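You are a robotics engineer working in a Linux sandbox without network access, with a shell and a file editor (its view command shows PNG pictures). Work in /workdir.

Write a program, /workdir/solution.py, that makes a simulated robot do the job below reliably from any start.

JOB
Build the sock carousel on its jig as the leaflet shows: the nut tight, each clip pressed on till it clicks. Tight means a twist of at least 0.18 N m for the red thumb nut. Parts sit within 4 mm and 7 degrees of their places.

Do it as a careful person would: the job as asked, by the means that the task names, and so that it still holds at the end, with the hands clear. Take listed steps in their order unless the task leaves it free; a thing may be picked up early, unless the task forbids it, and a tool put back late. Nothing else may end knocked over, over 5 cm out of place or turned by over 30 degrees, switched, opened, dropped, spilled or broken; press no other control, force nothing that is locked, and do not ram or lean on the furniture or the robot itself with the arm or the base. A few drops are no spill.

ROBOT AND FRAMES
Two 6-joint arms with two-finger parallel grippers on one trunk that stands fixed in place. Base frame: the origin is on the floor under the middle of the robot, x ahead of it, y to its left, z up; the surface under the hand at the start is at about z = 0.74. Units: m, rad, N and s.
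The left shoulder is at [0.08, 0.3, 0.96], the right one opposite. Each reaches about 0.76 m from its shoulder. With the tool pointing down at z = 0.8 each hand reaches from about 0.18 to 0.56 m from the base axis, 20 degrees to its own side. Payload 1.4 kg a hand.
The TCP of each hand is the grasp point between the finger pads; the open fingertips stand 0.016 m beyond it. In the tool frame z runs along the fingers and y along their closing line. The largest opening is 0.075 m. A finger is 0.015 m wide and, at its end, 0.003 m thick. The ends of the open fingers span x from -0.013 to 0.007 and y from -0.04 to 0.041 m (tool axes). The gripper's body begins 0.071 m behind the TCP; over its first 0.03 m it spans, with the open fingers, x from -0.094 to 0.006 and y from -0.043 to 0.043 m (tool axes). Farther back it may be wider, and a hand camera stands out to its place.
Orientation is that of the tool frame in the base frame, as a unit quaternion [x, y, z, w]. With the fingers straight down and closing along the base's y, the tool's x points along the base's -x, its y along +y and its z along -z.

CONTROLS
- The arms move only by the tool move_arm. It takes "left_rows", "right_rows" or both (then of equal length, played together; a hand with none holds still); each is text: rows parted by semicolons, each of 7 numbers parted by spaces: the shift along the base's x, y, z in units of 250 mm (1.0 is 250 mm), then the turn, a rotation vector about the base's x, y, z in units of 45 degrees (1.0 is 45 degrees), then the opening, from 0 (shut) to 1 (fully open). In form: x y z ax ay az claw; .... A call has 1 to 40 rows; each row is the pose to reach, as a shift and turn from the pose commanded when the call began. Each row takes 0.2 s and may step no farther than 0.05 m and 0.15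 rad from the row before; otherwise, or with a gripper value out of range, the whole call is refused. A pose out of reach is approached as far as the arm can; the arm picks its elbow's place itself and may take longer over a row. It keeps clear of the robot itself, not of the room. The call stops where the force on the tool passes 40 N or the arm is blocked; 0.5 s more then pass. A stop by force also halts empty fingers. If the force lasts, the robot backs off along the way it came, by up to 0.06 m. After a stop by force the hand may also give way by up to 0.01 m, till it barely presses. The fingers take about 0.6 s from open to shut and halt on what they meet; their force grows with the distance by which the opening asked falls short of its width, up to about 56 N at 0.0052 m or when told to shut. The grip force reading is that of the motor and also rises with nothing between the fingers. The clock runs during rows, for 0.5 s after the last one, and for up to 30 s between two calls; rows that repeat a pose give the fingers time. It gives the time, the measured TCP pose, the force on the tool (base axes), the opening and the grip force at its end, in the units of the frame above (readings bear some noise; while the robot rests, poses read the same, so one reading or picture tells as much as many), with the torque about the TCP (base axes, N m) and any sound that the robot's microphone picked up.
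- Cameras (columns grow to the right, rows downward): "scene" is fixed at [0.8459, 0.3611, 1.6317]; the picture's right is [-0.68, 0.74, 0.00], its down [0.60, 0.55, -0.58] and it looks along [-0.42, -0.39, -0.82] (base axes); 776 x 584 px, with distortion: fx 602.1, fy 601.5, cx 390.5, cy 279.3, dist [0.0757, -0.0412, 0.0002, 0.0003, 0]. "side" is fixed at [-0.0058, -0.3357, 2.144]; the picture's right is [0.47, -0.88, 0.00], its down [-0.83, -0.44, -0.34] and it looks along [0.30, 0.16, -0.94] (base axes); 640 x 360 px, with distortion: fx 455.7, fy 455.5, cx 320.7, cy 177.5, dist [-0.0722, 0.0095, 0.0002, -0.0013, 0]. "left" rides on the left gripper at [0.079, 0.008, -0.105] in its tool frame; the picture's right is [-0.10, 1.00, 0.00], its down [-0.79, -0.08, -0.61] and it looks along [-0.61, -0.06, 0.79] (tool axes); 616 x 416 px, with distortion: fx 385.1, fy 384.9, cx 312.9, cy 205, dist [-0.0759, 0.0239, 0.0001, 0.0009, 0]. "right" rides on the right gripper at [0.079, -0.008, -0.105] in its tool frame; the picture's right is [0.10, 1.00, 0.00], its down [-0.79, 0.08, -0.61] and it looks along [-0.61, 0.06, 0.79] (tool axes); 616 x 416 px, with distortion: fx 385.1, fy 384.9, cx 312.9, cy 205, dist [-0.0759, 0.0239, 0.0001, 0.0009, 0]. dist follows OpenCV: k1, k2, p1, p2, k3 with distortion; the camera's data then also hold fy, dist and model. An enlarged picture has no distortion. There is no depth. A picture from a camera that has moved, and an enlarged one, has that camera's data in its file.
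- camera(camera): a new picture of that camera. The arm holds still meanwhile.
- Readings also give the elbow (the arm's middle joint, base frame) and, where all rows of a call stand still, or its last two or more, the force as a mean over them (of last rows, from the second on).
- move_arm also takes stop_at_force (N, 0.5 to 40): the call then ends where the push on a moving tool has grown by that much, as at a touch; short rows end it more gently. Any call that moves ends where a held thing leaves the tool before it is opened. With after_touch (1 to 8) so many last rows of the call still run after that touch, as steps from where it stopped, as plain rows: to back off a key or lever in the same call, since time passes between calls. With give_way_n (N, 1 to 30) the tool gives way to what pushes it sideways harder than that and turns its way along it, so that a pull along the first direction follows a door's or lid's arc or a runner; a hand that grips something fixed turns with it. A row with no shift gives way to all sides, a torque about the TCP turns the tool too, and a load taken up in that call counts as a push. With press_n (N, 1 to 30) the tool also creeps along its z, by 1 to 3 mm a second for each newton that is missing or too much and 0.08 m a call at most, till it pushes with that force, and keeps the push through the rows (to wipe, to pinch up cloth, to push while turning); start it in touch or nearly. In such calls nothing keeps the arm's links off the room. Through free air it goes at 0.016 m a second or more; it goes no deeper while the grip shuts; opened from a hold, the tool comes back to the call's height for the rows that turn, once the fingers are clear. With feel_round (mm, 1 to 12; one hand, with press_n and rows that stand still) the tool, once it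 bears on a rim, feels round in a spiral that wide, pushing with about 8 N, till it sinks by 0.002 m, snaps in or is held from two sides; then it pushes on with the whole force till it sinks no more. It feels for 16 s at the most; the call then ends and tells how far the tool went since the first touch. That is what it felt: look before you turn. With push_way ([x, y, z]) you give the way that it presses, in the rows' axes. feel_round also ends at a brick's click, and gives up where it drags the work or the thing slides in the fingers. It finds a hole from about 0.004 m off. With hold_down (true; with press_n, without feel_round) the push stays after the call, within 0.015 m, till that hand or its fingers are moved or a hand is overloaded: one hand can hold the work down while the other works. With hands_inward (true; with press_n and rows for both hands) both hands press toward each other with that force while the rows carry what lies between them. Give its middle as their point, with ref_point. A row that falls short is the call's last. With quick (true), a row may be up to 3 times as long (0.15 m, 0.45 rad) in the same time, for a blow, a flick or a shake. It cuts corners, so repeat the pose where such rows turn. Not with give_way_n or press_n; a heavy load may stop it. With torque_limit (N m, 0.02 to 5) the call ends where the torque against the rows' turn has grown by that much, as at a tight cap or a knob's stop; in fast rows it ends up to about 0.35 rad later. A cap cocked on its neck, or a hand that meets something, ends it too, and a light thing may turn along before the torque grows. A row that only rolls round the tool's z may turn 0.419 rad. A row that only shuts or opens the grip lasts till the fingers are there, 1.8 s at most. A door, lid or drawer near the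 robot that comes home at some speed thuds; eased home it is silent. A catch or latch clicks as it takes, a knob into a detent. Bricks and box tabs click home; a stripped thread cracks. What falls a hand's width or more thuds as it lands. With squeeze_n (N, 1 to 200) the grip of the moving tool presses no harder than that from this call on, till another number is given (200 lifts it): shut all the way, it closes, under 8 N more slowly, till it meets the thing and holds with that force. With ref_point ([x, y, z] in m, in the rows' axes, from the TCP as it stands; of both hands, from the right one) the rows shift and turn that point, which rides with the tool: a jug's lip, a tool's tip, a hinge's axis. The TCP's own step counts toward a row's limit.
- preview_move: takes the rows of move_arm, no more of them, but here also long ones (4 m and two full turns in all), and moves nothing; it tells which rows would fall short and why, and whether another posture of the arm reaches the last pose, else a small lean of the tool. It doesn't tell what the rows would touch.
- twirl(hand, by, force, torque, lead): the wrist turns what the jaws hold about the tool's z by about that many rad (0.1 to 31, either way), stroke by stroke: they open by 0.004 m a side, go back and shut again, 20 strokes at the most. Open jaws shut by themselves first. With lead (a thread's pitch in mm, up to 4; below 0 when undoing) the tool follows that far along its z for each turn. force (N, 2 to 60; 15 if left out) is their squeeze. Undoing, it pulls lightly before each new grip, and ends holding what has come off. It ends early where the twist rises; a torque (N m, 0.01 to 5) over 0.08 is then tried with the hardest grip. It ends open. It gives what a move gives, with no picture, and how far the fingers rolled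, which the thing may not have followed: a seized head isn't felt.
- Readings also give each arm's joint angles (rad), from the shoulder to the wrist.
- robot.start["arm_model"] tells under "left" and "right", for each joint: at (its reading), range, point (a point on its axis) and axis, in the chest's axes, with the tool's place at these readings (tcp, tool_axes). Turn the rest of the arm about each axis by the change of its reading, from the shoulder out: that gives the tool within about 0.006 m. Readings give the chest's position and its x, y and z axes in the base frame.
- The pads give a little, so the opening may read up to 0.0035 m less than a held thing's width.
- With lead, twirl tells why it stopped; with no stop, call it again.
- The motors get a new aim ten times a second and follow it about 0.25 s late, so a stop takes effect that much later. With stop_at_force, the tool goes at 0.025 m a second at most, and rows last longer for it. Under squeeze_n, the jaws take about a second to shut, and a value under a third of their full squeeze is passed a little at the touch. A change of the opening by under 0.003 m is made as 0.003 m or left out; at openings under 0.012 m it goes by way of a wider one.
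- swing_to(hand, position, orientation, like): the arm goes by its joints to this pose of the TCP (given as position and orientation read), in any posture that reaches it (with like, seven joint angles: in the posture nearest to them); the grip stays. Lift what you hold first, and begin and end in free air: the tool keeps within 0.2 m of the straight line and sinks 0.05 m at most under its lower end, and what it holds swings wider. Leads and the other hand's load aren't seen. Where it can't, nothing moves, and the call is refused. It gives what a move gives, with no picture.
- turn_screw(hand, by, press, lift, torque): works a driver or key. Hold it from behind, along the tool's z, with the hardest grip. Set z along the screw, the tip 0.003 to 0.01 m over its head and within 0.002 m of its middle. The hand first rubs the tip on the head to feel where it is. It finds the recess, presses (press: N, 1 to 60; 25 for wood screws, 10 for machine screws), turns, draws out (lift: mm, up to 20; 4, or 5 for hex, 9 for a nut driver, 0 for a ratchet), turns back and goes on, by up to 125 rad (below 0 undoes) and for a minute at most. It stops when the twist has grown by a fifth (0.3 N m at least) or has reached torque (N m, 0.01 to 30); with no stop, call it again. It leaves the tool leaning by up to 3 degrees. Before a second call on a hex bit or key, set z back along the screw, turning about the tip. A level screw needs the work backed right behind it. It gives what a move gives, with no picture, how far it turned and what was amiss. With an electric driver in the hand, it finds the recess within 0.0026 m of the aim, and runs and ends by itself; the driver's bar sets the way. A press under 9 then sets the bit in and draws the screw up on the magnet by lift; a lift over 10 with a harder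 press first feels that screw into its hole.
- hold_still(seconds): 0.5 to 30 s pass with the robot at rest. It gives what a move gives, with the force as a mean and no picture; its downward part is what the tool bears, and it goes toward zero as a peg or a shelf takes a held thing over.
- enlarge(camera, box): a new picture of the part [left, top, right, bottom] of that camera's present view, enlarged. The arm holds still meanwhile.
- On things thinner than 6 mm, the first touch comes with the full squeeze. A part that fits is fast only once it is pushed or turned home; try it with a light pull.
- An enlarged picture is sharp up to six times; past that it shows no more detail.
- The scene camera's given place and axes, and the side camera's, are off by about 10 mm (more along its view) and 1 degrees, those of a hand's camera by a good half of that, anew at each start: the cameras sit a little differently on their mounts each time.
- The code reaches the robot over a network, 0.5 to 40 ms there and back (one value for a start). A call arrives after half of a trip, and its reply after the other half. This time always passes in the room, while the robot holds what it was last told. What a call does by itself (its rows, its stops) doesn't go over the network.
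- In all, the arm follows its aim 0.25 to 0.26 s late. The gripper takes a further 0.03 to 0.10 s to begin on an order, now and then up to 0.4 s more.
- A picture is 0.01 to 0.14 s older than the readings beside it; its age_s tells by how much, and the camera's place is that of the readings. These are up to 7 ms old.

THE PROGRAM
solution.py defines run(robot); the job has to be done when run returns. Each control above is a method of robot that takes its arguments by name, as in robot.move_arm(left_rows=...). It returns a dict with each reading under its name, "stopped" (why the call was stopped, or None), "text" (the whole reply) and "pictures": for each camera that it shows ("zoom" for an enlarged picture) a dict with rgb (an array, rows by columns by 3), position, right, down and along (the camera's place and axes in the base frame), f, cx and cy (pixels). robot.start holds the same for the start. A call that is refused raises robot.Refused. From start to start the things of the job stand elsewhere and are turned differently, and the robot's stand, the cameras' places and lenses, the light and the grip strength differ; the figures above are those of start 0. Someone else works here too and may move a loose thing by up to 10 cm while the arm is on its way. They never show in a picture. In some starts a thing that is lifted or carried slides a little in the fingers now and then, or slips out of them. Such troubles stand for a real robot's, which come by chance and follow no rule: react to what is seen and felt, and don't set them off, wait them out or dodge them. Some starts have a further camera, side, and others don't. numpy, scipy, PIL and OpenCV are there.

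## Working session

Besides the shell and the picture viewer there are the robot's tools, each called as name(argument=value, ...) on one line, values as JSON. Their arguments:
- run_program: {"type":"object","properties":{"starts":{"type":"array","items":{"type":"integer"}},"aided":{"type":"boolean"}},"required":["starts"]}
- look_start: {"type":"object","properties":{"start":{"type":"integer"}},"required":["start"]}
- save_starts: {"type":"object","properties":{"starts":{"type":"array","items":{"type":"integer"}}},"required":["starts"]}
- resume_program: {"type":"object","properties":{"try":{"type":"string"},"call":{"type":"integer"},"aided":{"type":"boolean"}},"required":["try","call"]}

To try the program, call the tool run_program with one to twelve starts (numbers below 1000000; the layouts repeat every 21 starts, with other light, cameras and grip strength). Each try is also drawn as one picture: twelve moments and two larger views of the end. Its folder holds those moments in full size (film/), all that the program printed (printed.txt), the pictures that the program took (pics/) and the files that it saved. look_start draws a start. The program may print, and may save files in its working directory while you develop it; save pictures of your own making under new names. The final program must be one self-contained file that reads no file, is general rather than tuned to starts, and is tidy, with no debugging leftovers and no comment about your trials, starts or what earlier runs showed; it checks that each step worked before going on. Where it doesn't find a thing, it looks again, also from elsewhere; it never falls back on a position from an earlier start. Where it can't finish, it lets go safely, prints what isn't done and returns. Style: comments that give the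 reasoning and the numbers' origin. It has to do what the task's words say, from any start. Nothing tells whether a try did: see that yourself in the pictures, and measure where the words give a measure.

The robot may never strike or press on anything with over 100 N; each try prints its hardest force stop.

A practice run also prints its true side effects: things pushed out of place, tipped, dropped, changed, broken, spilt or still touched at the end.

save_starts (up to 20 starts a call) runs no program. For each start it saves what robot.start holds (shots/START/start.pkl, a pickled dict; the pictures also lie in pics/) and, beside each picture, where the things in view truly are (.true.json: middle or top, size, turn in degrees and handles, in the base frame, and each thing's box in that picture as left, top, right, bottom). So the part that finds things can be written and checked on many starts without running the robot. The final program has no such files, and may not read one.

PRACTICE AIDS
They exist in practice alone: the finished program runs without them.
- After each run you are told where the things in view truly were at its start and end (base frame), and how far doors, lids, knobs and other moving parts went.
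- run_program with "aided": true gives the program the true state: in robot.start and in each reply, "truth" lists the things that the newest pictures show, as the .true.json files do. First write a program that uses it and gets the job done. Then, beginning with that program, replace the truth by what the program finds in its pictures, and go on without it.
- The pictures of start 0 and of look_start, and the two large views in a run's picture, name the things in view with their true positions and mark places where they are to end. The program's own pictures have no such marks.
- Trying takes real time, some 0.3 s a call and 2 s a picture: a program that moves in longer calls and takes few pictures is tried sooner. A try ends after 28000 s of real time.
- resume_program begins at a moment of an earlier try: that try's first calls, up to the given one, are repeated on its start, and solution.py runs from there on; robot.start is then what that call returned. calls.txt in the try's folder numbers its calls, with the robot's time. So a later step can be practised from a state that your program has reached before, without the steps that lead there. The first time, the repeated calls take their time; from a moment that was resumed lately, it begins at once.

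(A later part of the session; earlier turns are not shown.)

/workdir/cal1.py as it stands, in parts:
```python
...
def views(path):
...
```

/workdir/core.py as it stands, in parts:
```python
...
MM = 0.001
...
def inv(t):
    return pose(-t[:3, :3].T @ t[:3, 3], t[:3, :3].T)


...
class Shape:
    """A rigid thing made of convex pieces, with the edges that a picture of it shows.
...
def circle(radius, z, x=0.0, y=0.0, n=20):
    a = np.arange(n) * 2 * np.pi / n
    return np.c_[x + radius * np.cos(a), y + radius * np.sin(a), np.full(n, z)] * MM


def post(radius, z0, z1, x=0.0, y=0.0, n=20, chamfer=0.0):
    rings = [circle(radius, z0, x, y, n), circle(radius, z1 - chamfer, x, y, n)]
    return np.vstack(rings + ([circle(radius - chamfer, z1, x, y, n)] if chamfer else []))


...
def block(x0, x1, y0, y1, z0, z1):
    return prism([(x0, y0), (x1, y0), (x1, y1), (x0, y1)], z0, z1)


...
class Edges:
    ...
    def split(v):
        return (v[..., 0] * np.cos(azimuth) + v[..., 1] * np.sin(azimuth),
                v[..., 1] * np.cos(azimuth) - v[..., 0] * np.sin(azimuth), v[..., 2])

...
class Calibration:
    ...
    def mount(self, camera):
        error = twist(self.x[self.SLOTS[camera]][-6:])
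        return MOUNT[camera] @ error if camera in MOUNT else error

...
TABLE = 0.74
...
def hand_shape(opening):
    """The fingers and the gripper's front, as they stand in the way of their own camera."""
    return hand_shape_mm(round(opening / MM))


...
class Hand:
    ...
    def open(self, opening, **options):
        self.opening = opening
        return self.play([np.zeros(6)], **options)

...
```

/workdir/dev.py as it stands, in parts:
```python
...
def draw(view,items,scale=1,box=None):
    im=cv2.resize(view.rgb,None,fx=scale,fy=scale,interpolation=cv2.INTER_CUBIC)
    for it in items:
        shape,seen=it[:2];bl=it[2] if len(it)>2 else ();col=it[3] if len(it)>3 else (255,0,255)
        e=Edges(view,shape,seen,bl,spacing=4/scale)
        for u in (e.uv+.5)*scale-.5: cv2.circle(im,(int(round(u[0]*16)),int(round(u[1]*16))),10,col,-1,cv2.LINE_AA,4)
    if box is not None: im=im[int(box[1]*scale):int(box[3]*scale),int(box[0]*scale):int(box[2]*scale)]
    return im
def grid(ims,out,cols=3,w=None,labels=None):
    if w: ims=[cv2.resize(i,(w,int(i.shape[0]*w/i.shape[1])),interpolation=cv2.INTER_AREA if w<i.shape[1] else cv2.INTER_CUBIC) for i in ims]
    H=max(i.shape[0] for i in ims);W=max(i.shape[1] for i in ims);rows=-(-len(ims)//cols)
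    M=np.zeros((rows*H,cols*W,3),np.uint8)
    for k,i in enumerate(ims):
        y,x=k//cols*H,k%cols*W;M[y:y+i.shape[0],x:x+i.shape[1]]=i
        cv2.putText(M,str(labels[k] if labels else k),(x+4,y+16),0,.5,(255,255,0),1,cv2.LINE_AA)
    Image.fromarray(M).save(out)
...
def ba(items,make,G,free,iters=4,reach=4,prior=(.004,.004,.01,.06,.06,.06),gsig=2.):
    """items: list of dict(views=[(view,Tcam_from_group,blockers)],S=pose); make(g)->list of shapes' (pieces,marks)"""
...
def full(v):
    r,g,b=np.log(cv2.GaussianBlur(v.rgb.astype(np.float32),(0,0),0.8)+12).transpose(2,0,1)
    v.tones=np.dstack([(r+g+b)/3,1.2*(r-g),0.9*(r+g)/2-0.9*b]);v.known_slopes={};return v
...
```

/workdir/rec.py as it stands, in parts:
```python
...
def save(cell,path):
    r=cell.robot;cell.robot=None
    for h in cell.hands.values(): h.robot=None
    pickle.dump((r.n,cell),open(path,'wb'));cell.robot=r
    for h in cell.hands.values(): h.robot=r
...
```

resume_program(try="006_start2", call=76)

```text
start 2: the program ran to its end; ended at 281 s after 137 calls; force stops 0; side effects: hk carousel nut is still touched; picture: runs/014_start2/film.png
truly, at the start (base frame, m): carousel arm middle [0.364, 0.24, 0.75], turned 120.0 degrees; carousel arm middle [0.477, 0.269, 0.75], turned 130.0 degrees; carousel arm middle [0.332, 0.343, 0.75], turned -161.0 degrees; carousel arm middle [0.223, 0.476, 0.75], turned 22.0 degrees; carousel arm middle [0.417, 0.485, 0.75], turned 81.0 degrees; clamp disc middle [0.335, 0.455, 0.746], turned -21.0 degrees; red thumb nut middle [0.636, 0.311, 0.748], turned 156.0 degrees; yellow sock clip middle [0.434, -0.331, 0.747], turned -133.0 degrees; yellow sock clip middle [0.178, -0.096, 0.746], turned 103.0 degrees; yellow sock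 clip middle [0.504, -0.066, 0.746], turned 2.0 degrees; yellow sock clip middle [0.478, -0.247, 0.758], turned -16.0 degrees; yellow sock clip middle [0.327, -0.152, 0.746], turned 2.0 degrees; blue sock clip middle [0.382, -0.259, 0.76], turned -76.0 degrees; blue sock clip middle [0.316, -0.355, 0.748], turned -64.0 degrees; blue sock clip middle [0.178, -0.334, 0.748], turned 47.0 degrees; blue sock clip middle [0.526, -0.149, 0.748], turned -86.0 degrees
truly, at the end (base frame, m): carousel arm middle [0.439, 0.051, 0.83], turned -1.0 degrees; carousel arm middle [0.388, 0.122, 0.83], turned 71.0 degrees; carousel arm middle [0.296, 0.099, 0.834], turned 142.0 degrees; carousel arm middle [0.304, 0.007, 0.83], turned -144.0 degrees; carousel arm middle [0.387, -0.021, 0.83], turned -72.0 degrees; clamp disc middle [0.364, 0.051, 0.845], turned -20.0 degrees; red thumb nut middle [0.364, 0.05, 0.87], turned 156.0 degrees; yellow sock clip middle [0.434, -0.331, 0.747], turned -133.0 degrees; yellow sock clip middle [0.504, -0.066, 0.746], turned 2.0 degrees; yellow sock clip middle [0.478, -0.247, 0.758], turned -16.0 degrees; yellow sock clip middle [0.327, -0.152, 0.746], turned 2.0 degrees; blue sock clip middle [0.382, -0.259, 0.76], turned -76.0 degrees; blue sock clip middle [0.316, -0.355, 0.748], turned -64.0 degrees; blue sock clip middle [0.178, -0.334, 0.748], turned 47.0 degrees; blue sock clip middle [0.526, -0.149, 0.748], turned -86.0 degrees; blue sock clip middle [0.487, -0.106, 0.748], turned -120.0 degrees
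```

```bash
cd /workdir && cat runs/014_start2/trace.txt
```

```text
76 plan arm True 0.0 left 0 [22.52 -0.   16.93] [-1. -0.  0.] 0.0298 [369.66  30.24 820.  ]
79 pin [0.85 0.65]
83 take [-0.12  0.7   0.52 -0.22 -3.57  1.83] 0.0129 58.6 [0.2, 0.8, 1.7]
89 held 0.59 [ 1.89  0.74 -0.91  0.06 -1.22  0.58]
89 target [0.46 0.21] [359 109] [ 0.16 -0.68  0.27] True
90 tap [0. 0.] [ 1.13 -1.22] -3.2955 0.7
91 lower [ 0.45 -1.27  2.32 -1.37 -0.57 -0.81] [ 2.3 -2.1  5.3]
94 after
94 plan arm True 0.0526 left 24 [26.53  0.03 17.41] [-0.91  0.    0.41] 0.0298 [346.2   37.93 820.  ]
97 pin [0.83 0.62]
100 take [-0.04 -0.82 -0.08  2.63 -0.02  3.89] 0.0132 59.0 [1.0, 1.1, 0.9]
106 held 0.62 [-0.96  0.54  0.63  0.02 -1.43  0.18]
106 target [0.43 0.27 0.38] [253  99 244] [ 0.12 -0.78 -0.03] True
107 tap [0. 0.] [ 0.31 -1.02] -3.5346 0.9
108 lower [ 0.67 -1.41  0.61 -0.39  1.13 -0.28] [-1.1  0.2  4. ]
111 after
111 plan arm True 0.6 left 0 [21.48  0.   16.8 ] [ 1. -0.  0.] 0.0298 [346.26  62.61 820.  ]
115 pin [0.82 0.67]
119 take [-1.15  0.84  0.31  2.12  3.32  0.9 ] 0.0132 59.1 [0.2, -0.4, 0.8]
124 held 0.66 [-4.9   0.11  5.23 -0.83 -3.73 -0.4 ]
124 target [0.27 0.3  0.02 0.16] [62 54 15 71] [ 0.32 -0.43  0.38] False
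125 tap [0. 0.] [-1.42  0.39] -4.0083 3.6
126 lower [-1.7  -0.19  4.41 -0.86 -3.11 -0.03] [ 2.7 -2.1  8.5]
127 lower [-1.68 -0.03  3.31 -0.91 -3.31 -0.05] [ 0.2 -0.1 12.2]
128 lower [-1.49 -0.2   2.77 -1.09 -3.57 -0.06] [ 1.1 -1.4 14.9]
131 after
131 plan arm True 0.6 left 0 [21.51 -0.01 16.95] [ 1.  0. -0.] 0.0298 [369.76  70.18 820.  ]
134 pin [0.7  0.57]
138 take [ 1.8  -1.21  1.24  1.65 -5.28  1.6 ] 0.0132 59.1 [-2.1, 0.7, 1.1]
142 held 0.58 [-0.32  0.26 -0.05  1.27 -1.48 -0.27]
142 target [0.34 0.12 0.06 0.   0.  ] [38 49 75  5  4] [ 1.35 -0.83  0.22] False
143 tap [0. 0.] [-1.18  1.02] 0.6038 7.2
144 tap [0.25 0.  ] [-2.38  2.02] 0.6433 5.1
145 tap [0.25 0.  ] [ 1.83 -1.45] -3.5123 1.2
146 lower [ 1.63 -0.39  0.16 -1.08  1.04  0.14] [ 0.7 -0.2  2.1]
149 after
149 plan arm False 0.7817 left -42 [28.32 -0.04 17.1 ] [ 0.74  0.   -0.67] 0.0298 [393.35 606.16 740.  ]
152 pin [0.71 0.63]
155 take [ 1.07 -0.11 -0.93  2.58 -3.52 -2.16] 0.0126 59.4 [0.0, -0.6, 0.0]
159 held 0.41 [ 0.93  0.5  -1.8  -0.2   0.34  0.61]
162 set [ 1.29  3.22  6.29  0.96 -0.36  0.26] [-0.4, -1.4, 5.8]
164 plan arm True 0.0 left 0 [22.5  0.  17. ] [-1. -0.  0.] 0.0298 [384.22  50.18 820.  ]
168 pin [0.74 0.61]
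172 take [-1.66  0.36 -0.24 -4.63 -1.19 -1.88] 0.0129 59.5 [1.8, 0.7, 0.9]
177 held 0.61 [-1.22  0.92 -1.74 -0.57  0.5   0.67]
177 target [0.33 0.31 0.   0.19 0.   0.41] [155 105   0 223   0 222] [ 1.03 -0.27  0.36] True
178 tap [0. 0.] [0.86 0.09] -3.5776 -1.2
179 lower [ 1.03  0.08  1.29  0.45  0.46 -0.52] [ 2.1 -0.9  4.1]
182 after
182 plan clamp disc True 0.0 left 0 [ 0.11 -0.36 20.7 ] [-0.26  0.97 -0.01] 0.04 [363.22  50.23 831.  ]
185 pin [0.43]
189 take [ 2.5   1.    0.69  3.55 -2.12 -2.91] 0.0244 58.8 [-0.6, -0.9, 0.1]
194 held 0.28 [-0.74  0.61  0.63 -0.47 -1.18 -0.02]
194 target [0.19 0.24 0.12 0.02 0.3  0.04 0.48] [78 35 31 17 60 10 61] [ 0.97  0.3  -0.05] True
195 tap [0. 0.] [ 0.57 -0.96] -4.6257 1.9
196 lower [-0.18 -0.31  8.62 -0.84 -0.4   0.06] [ 1.9 -2.6  9.6]
197 lower [ 0.02 -0.36  7.32 -0.91 -0.49  0.03] [ 1.5 -2.5 14.1]
198 lower [ 0.82 -1.08  6.3  -1.43 -1.02  0.01] [ 2.4 -3.9 18.8]
201 after
201 plan thumb nut True 0.0822 left -30 [-4.4   1.18 23.02] [-0.84  0.22 -0.5 ] 0.044 [363.22  50.23 853.  ]
204 pin [0.62]
208 take [ 0.15  1.81  0.81  0.57 -0.52  3.81] 0.0263 59.1 [7.1, 0.1, -0.3]
213 held 0.59 [-1.83  0.42  0.62 -0.12 -0.71  0.12]
213 target [0.09 0.71 0.   0.34 0.16 0.42 0.22 0.05] [ 49 130   0 132  18  66  24 264] [0.23 0.22 0.21] True
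```

View /workdir/runs/014_start2/sheet1.png

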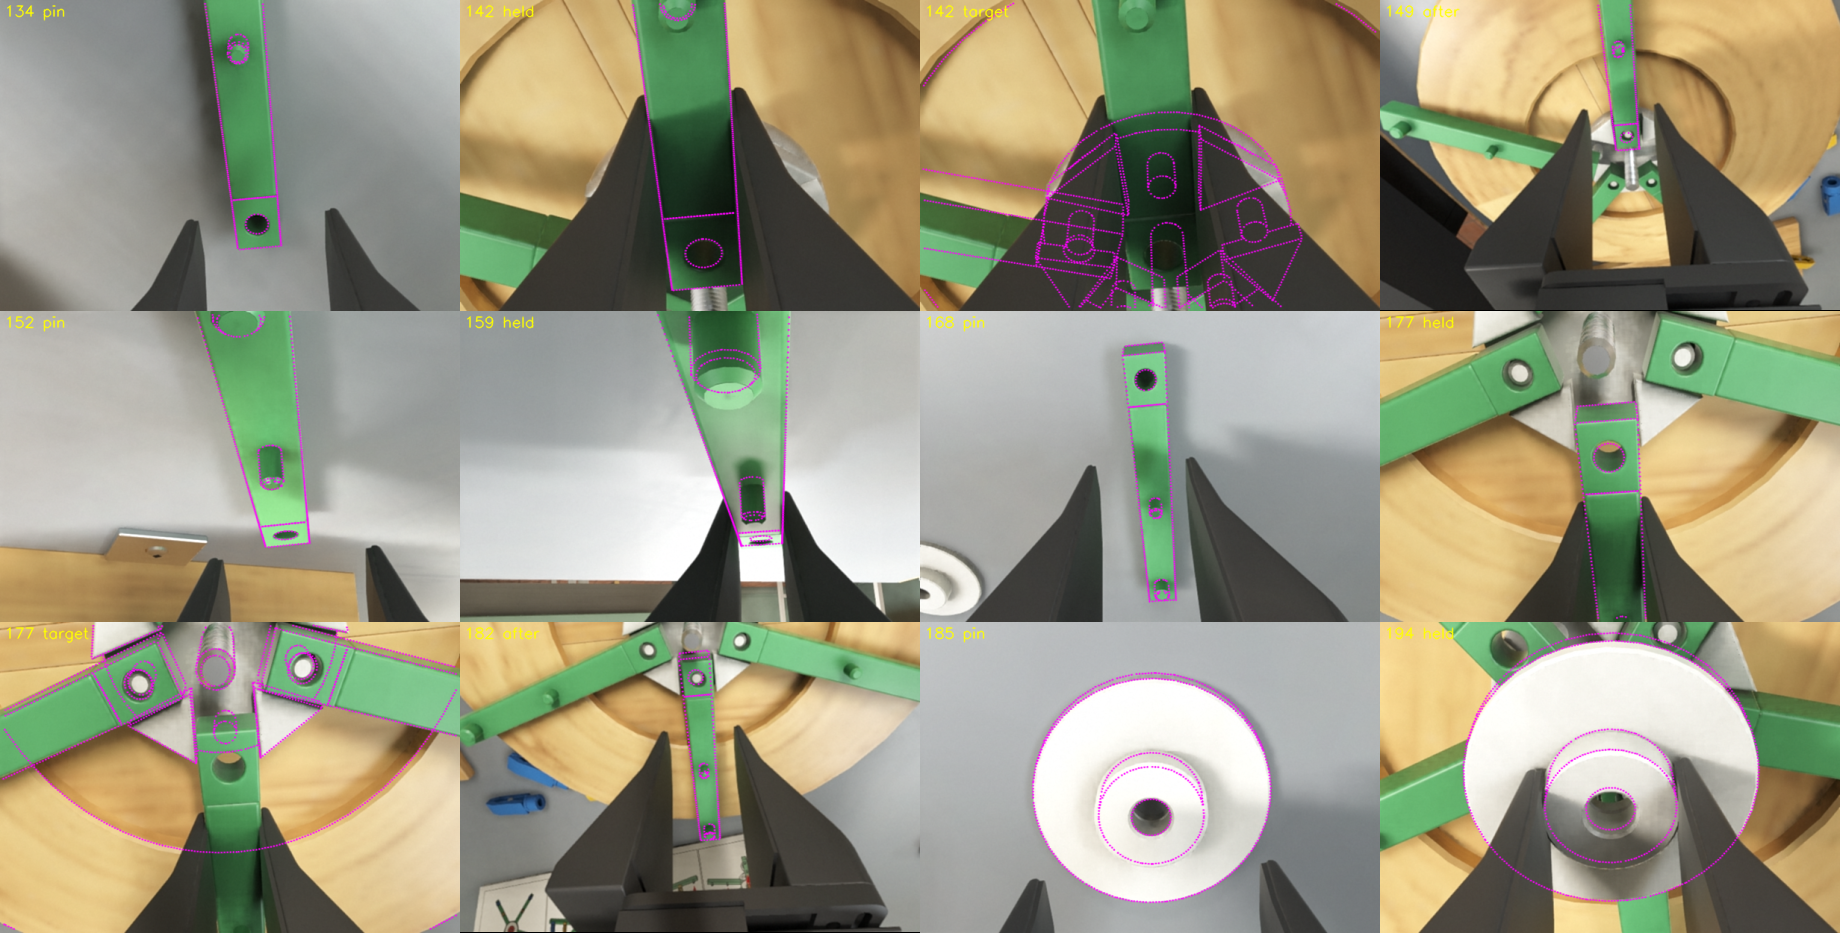

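```bash
cd /workdir && cat > show.py <<'EOF'
from dev import *
import sys
def load(run): return pickle.load(open(f'runs/{run}/views.pkl','rb'))
if __name__=='__main__':
    V=load(sys.argv[1]);want=sys.argv[2].split(',');ims=[];lab=[]
    for n,tag,v,P,G in V:
        if str(n) in want and not any(l.startswith(f'{n} ') for l in lab): ims.append(v.rgb);lab.append(f'{n} {tag}')
    grid(ims,'v/a.png',min(3,len(ims)),int(sys.argv[3]) if len(sys.argv)>3 else 616,lab)
EOF
python - <<'EOF'
from PIL import Image
im=Image.open('/workdir/runs/014_start2/sheet0.png');w,h=im.size
a=im.crop((0,h*2//3,w,h));b=Image.open('/workdir/runs/014_start2/sheet2.png')
o=Image.new('RGB',(w,a.size[1]+b.size[1]));o.paste(a,(0,0));o.paste(b,(0,a.size[1]));o.save('/workdir/v/a.png')
EOF
```

```text
(no output)
```

View /workdir/v/a.png

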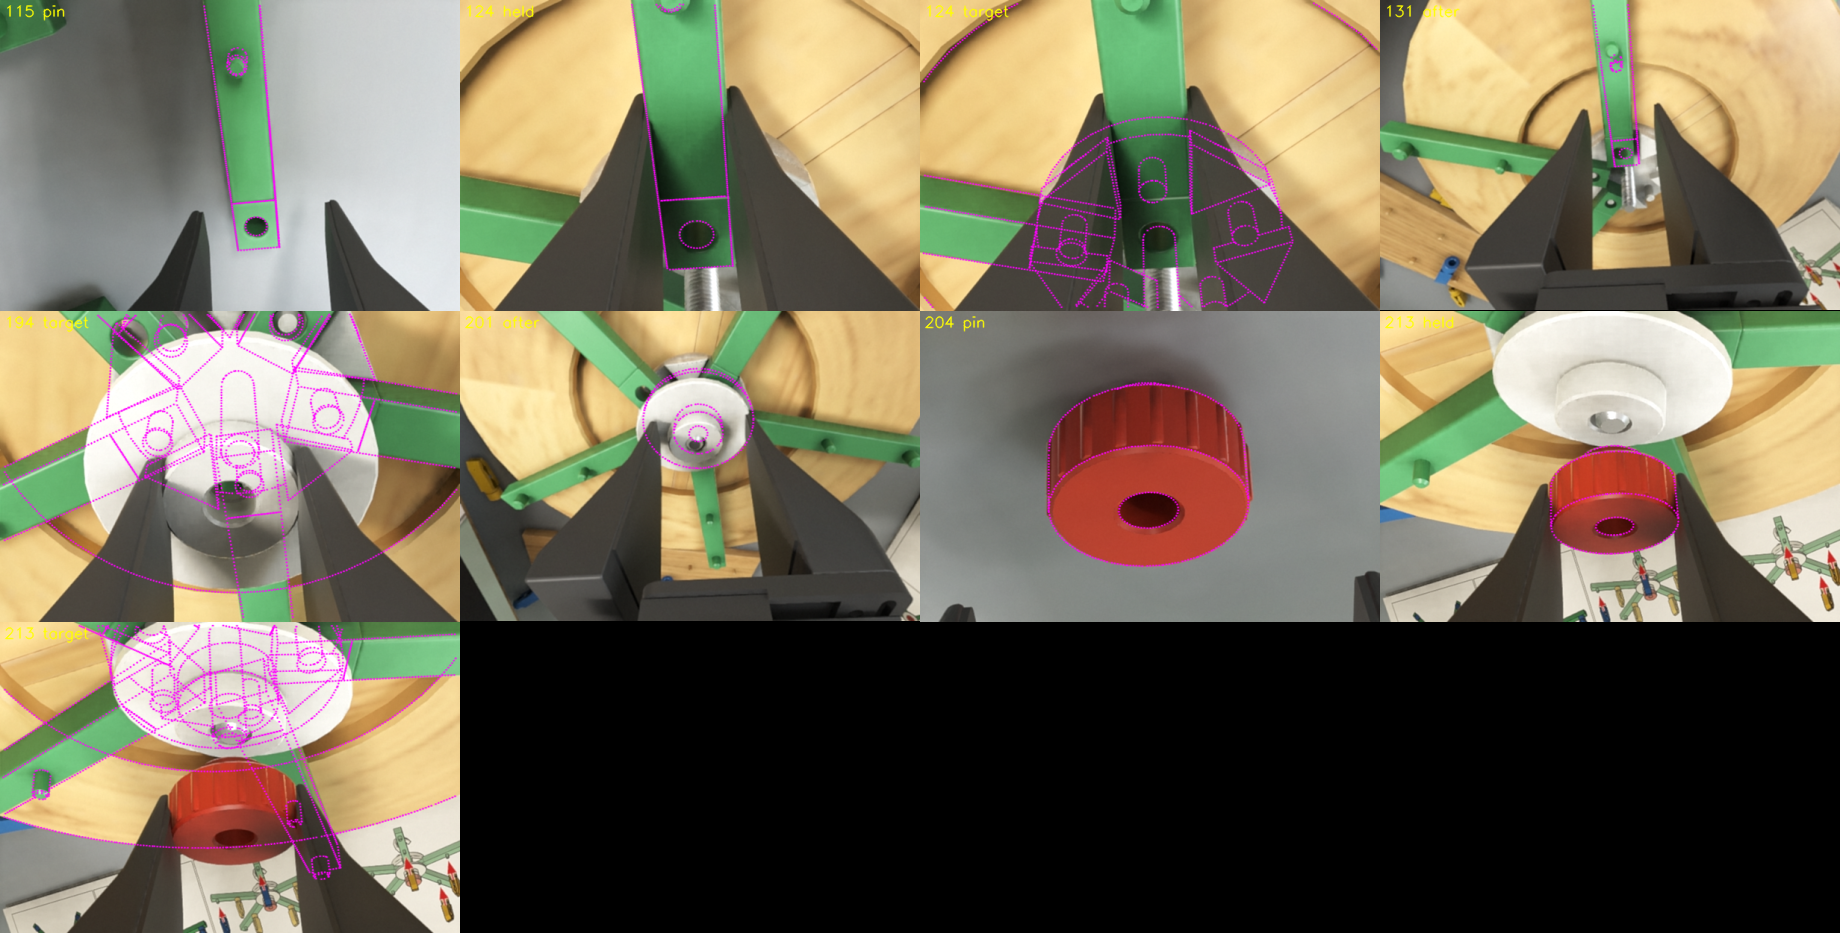

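```bash
cd /workdir && python - <<'EOF'
import pickle
T=pickle.load(open('alltruth.pkl','rb'))
for t in T[2][4:13]: print(t)
EOF
cat shots/2/pics/*scene.true.json | head -c 1500; sed -n 1,40p ref1.py
```

```text
{'name': 'carousel arm', 'centre': [0.417, 0.485, 0.75], 'size': [0.124, 0.014, 0.02], 'yaw': 81.0, 'tilt': 0, 'foot_top_z': [0.74, 0.76], 'box': [581, 104, 633, 123]}
{'name': 'clamp disc', 'centre': [0.335, 0.455, 0.746], 'size': [0.056, 0.053, 0.012], 'yaw': -21.0, 'tilt': 0, 'foot_top_z': [0.74, 0.752], 'box': [605, 8, 631, 65]}
{'name': 'red thumb nut', 'centre': [0.636, 0.311, 0.748], 'size': [0.028, 0.028, 0.016], 'yaw': 156.0, 'tilt': 0, 'foot_top_z': [0.74, 0.756]}
{'name': 'yellow sock clip', 'centre': [0.434, -0.331, 0.747], 'size': [0.014, 0.014, 0.047], 'yaw': -133.0, 'tilt': 91, 'foot_top_z': [0.739, 0.754]}
{'name': 'yellow sock clip', 'centre': [0.178, -0.096, 0.746], 'size': [0.014, 0.014, 0.047], 'yaw': 103.0, 'tilt': 93, 'foot_top_z': [0.738, 0.754]}
{'name': 'yellow sock clip', 'centre': [0.504, -0.066, 0.746], 'size': [0.014, 0.014, 0.047], 'yaw': 2.0, 'tilt': 93, 'foot_top_z': [0.738, 0.754]}
{'name': 'yellow sock clip', 'centre': [0.478, -0.247, 0.758], 'size': [0.014, 0.014, 0.047], 'yaw': -16.0, 'tilt': 93, 'foot_top_z': [0.75, 0.766], 'box': [24, 206, 39, 236]}
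{'name': 'yellow sock clip', 'centre': [0.327, -0.152, 0.746], 'size': [0.014, 0.014, 0.047], 'yaw': 2.0, 'tilt': 93, 'foot_top_z': [0.738, 0.754], 'box': [18, 75, 57, 121]}
{'name': 'blue sock clip', 'centre': [0.382, -0.259, 0.76], 'size': [0.017, 0.017, 0.056], 'yaw': -76.0, 'tilt': 93, 'foot_top_z': [0.75, 0.77], 'box': [-6, 148, 0, 160]}
{"time_s": 0.0, "things": [{"name": "carousel arm", "centre": [0.364, 0.24, 0.75], "size": [0.124, 0.014, 0.02], "yaw": 120.0, "tilt": 0, "foot_top_z": [0.74, 0.76], "box": [415, 339, 488, 356]}, {"name": "carousel arm", "centre": [0.477, 0.269, 0.75], "size": [0.124, 0.014, 0.02], "yaw": 130.0, "tilt": 0, "foot_top_z": [0.74, 0.76], "box": [391, 399, 468, 416]}, {"name": "carousel arm", "centre": [0.332, 0.343, 0.75], "size": [0.124, 0.014, 0.02], "yaw": -161.0, "tilt": 0, "foot_top_z": [0.74, 0.76], "box": [502, 332, 525, 401]}, {"name": "carousel arm", "centre": [0.223, 0.476, 0.75], "size": [0.124, 0.014, 0.02], "yaw": 22.0, "tilt": 0, "foot_top_z": [0.74, 0.76], "box": [608, 327, 622, 396]}, {"name": "carousel arm", "centre": [0.417, 0.485, 0.75], "size": [0.124, 0.014, 0.02], "yaw": 81.0, "tilt": 0, "foot_top_z": [0.74, 0.76], "box": [531, 424, 604, 489]}, {"name": "clamp disc", "centre": [0.335, 0.455, 0.746], "size": [0.056, 0.053, 0.012], "yaw": -21.0, "tilt": 0, "foot_top_z": [0.74, 0.752], "box": [555, 388, 590, 422]}, {"name": "red thumb nut", "centre": [0.636, 0.311, 0.748], "size": [0.028, 0.028, 0.016], "yaw": 156.0, "tilt": 0, "foot_top_z": [0.74, 0.756], "box": [383, 494, 402, 517]}, {"name": "yellow sock clip", "centre": [0.434, -0.331, 0.747], "size": [0.014, 0.014, 0.047], "yaw": -133.0, "tilt": 91, "foot_top_z": [0.739, 0.754], "box": [176, 216, 203, 226]}, {"name": "yellow sock clip", "centre": [0.178, -0.096,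 0.746], "size": [0.014, 0.014, 0.047], "yaw"from dev import *
n,c=pickle.load(open('s2.pkl','rb'));c.parts=[]
V=[x for r in('012','013') for x in pickle.load(open(f'runs/{r}_start2/views.pkl','rb'))]
own=inv(c.calibration.mount('left'))
def hub(g):
    return [([post(g['R'],-g['T'],0,n=40),post(g['sr'],0,g['sh'],chamfer=g['sc'])]+[apply(turn(Z,k*SLOT_TURN),post(g['pr'],0,g['ph'],g['P'],n=16,chamfer=g['pc'])) for k in range(5)]
      +[apply(turn(Z,(k+.5)*SLOT_TURN),prism([(g['w0'],0),(g['w1'],g['wy']),(g['w1'],-g['wy'])],0,g['wh'])) for k in range(5)],[])]
G=dict(R=30,T=7.5,sr=3.9,sh=33,sc=.6,pr=3,ph=9,P=21,pc=.5,w0=14,w1=29.8,wy=10.4,wh=5.6)
items=[];last=None
for n,tag,v,P,H in V:
    if n==79: placed=[]
    if tag=='after': placed=placed+[P[0]]
    if tag=='target' and n not in(87,103,145,131):
        full(v);bl=[(hand_shape(v.opening),own,1.2*MM),(ARM.shape,own@H['left'][0],1.5*MM)]+[(ARM.shape,inv(v.pose)@p,2.5*MM) for p in placed]
        items.append(dict(views=[(v,inv(v.pose),bl)],S=P[0],prior=(.0012,)*3+(.006,)*3))
for v_ in pickle.load(open('runs/005_start0/log.pkl','rb')) if 0 else []: pass
print(len(items))
G=ba(items,hub,G,list(G),4,6);G=ba(items,hub,G,list(G),3,3)
for it in items: print(gap(c.jig,it['S'])/([MM]*3+[DEG]*3),round(it['score'],2))
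sh=Shape(*hub(G)[0])
grid([draw(it['views'][0][0],[(sh,it['views'][0][1]@it['S'],it['views'][0][2])]) for it in items[:6]],'v/a.png',3)
def octo(w,h,ch,x0,x1): return np.array([(x,s*y,z) for x in(x0,x1) for s in(1,-1) for y,z in((w-ch,0),(w,ch),(w,h-ch),(w-ch,h))])*MM
def arm(g):
    return [([block(g['x0'],g['x1'],-g['hw'],g['hw'],0,g['hh']),block(g['x1'],g['x2'],-g['bw'],g['bw'],g['b0'],g['bh']),post(g['r1'],g['bh'],g['h1'],g['p1'],n=16,chamfer=.5),post(g['r2'],g['bh'],g['h1'],g['p2'],n=16,chamfer=.5)],[(circle(g['hr'],g['hh']),Z)])]
A=dict(x0=-8.7,x1=8.9,x2=115.3,hw=7,hh=11,bw=6.6,b0=0.01,bh=11.01,r1=2.5,r2=3.5,h1=19,p1=51.7,p2=102.6,hr=3.7)
items=[]
for n,tag,v,P,H in V:
    full(v);bl=[(hand_shape(v.opening),own,1.2*MM)]
    if tag=='pin' and n not in(157,160): items.append(dict(views=[(v,inv(v.pose),bl)],S=P[0],prior=(.004,.004,.0015,.01,.01,.05)))
    if tag=='held' and n!=145: items.append(dict(views=[(v,inv(v.pose),bl)],S=P[0],prior=(.002,.002,.002,.03,.03,.03)))
fr=[k for k in A if k not in('b0',)]
A=ba(items,arm,A,fr,4,5);A=ba(items,arm,A,fr,3,3)
print([round((it['S'][2,3]-TABLE)/MM,1) for it in items if it['S'][2,3]<.78])
```

```bash
cd /workdir && python show.py 014_start2 159,152,185,194,213,204 620
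```

```text
(no output)
```

View /workdir/v/a.png

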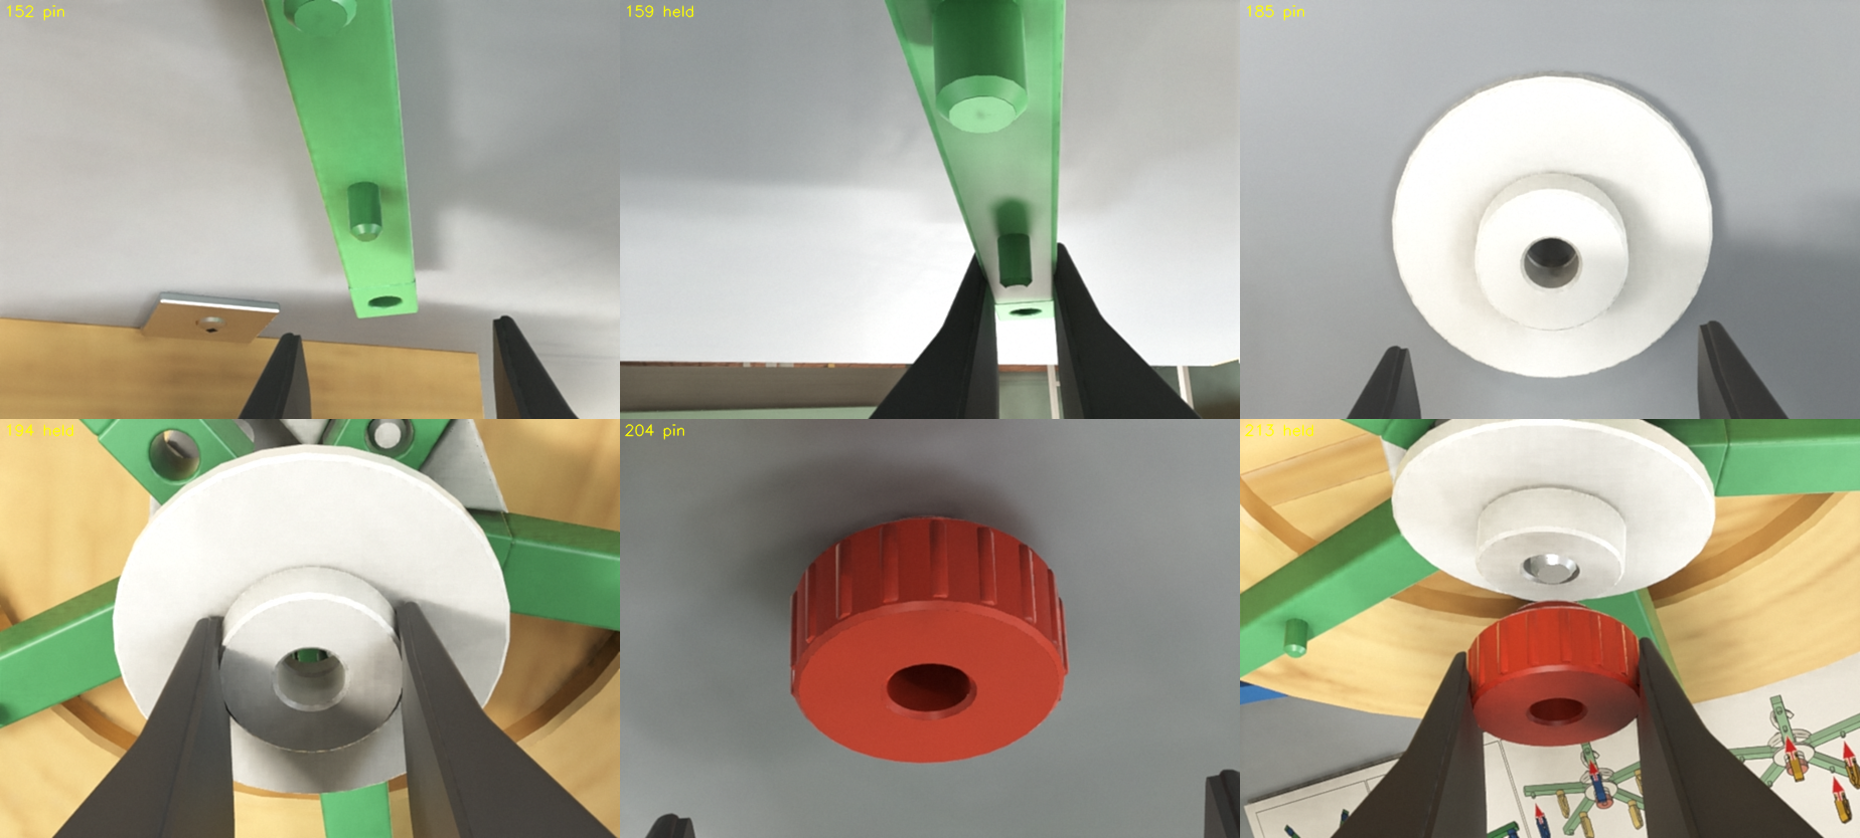

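```bash
cd /workdir && cat > ref2.py <<'EOF'
from dev import *
n,c=pickle.load(open('s2.pkl','rb'));c.parts=[]
V=pickle.load(open('runs/014_start2/views.pkl','rb'))
own=inv(c.calibration.mount('left'))
def items(ns):
    out=[]
    for n,tag,v,P,H in V:
        if n in ns and tag in('pin','held'):
            full(v);out.append(dict(views=[(v,inv(v.pose),[(hand_shape(v.opening),own,1.2*MM)])],S=P[0],prior=(.003,.003,.002,.01,.01,.01)))
    return out
def disc(g): return [([post(g['R'],0,g['t'],n=40,chamfer=.4),post(g['r'],g['t'],12,n=32,chamfer=.4)],[(circle(g['h'],12),Z)])]
I=items((185,194));G=dict(R=28,t=4,r=12.6,h=5.)
G=ba(I,disc,G,['t','r','h'],4,10);G=ba(I,disc,G,['t','r','h'],3,4);print([it['S'][2,3] for it in I])
ims=[draw(it['views'][0][0],[(Shape(*disc(G)[0]),it['views'][0][1]@it['S'],it['views'][0][2])]) for it in I]
def nut(g): return [([post(g['r'],0,g['t'],n=24),post(g['R'],g['t'],16,n=32)],[(circle(g['h'],16),Z)])]
I=items((204,213));G=dict(R=14,t=6,r=7.6,h=4.2)
G=ba(I,nut,G,['t','h'],4,6);G=ba(I,nut,G,['t','h','r'],3,4);print([it['S'][2,3] for it in I])
ims+=[draw(it['views'][0][0],[(Shape(*nut(G)[0]),it['views'][0][1]@it['S'],it['views'][0][2])]) for it in I]
def arm(g):
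    return [([block(g['x0'],g['x0']+124,-g['hw'],g['hw'],0,g['hh']),post(g['r1'],g['hh'],20,g['p1'],n=16,chamfer=1),post(g['r2'],g['hh'],20,g['p2'],n=16,chamfer=1)],[(circle(g['hr'],g['hh']),Z),(np.array([(g['x1'],-6.5,g['hh']),(g['x1'],6.5,g['hh'])])*MM,Z)])]
A=dict(x0=-8.7,x1=8.9,hw=6.9,hh=11,r1=2.5,r2=3.5,p1=51.7,p2=102.6,hr=3.7)
I=items((79,97,115,134,152,168,89,106,142,159,177))
for it in I: it['prior']=(.0005,.0005,.0005,.005,.005,.01)
A=ba(I,arm,A,list(A),4,7);A=ba(I,arm,A,list(A),3,4);print([round((it['S'][2,3]-TABLE)/MM,1) for it in I if it['S'][2,3]<.75])
ims+=[draw(it['views'][0][0],[(Shape(*arm(A)[0]),it['views'][0][1]@it['S'],it['views'][0][2])]) for it in I[7:9]]
grid(ims,'v/a.png',3)
EOF
OMP_NUM_THREADS=1 python ref2.py
```

```text
score 0.564 {'R': 28.0, 't': 3.22, 'r': 12.9, 'h': 4.54}
score 0.365 {'R': 28.0, 't': 3.36, 'r': 12.88, 'h': 4.55}
[np.float64(0.7452289403578336), np.float64(0.8602898105439581)]
score 0.791 {'R': 14.0, 't': 6.09, 'r': 7.6, 'h': 4.24}
score 0.746 {'R': 14.0, 't': 6.19, 'r': 7.2, 'h': 4.24}
[np.float64(0.7436114158062312), np.float64(0.8619538420551117)]
score 0.817 {'x0': -8.44, 'x1': 9.29, 'hw': 6.94, 'hh': 11.21, 'r1': 2.46, 'r2': 3.48, 'p1': 51.39, 'p2': 102.76, 'hr': 3.7}
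score 0.749 {'x0': -8.44, 'x1': 9.26, 'hw': 6.94, 'hh': 11.44, 'r1': 2.47, 'r2': 3.44, 'p1': 51.33, 'p2': 102.42, 'hr': 3.69}
[np.float64(4.1), np.float64(6.5), np.float64(1.9), np.float64(0.8), np.float64(-0.6), np.float64(7.7)]
```

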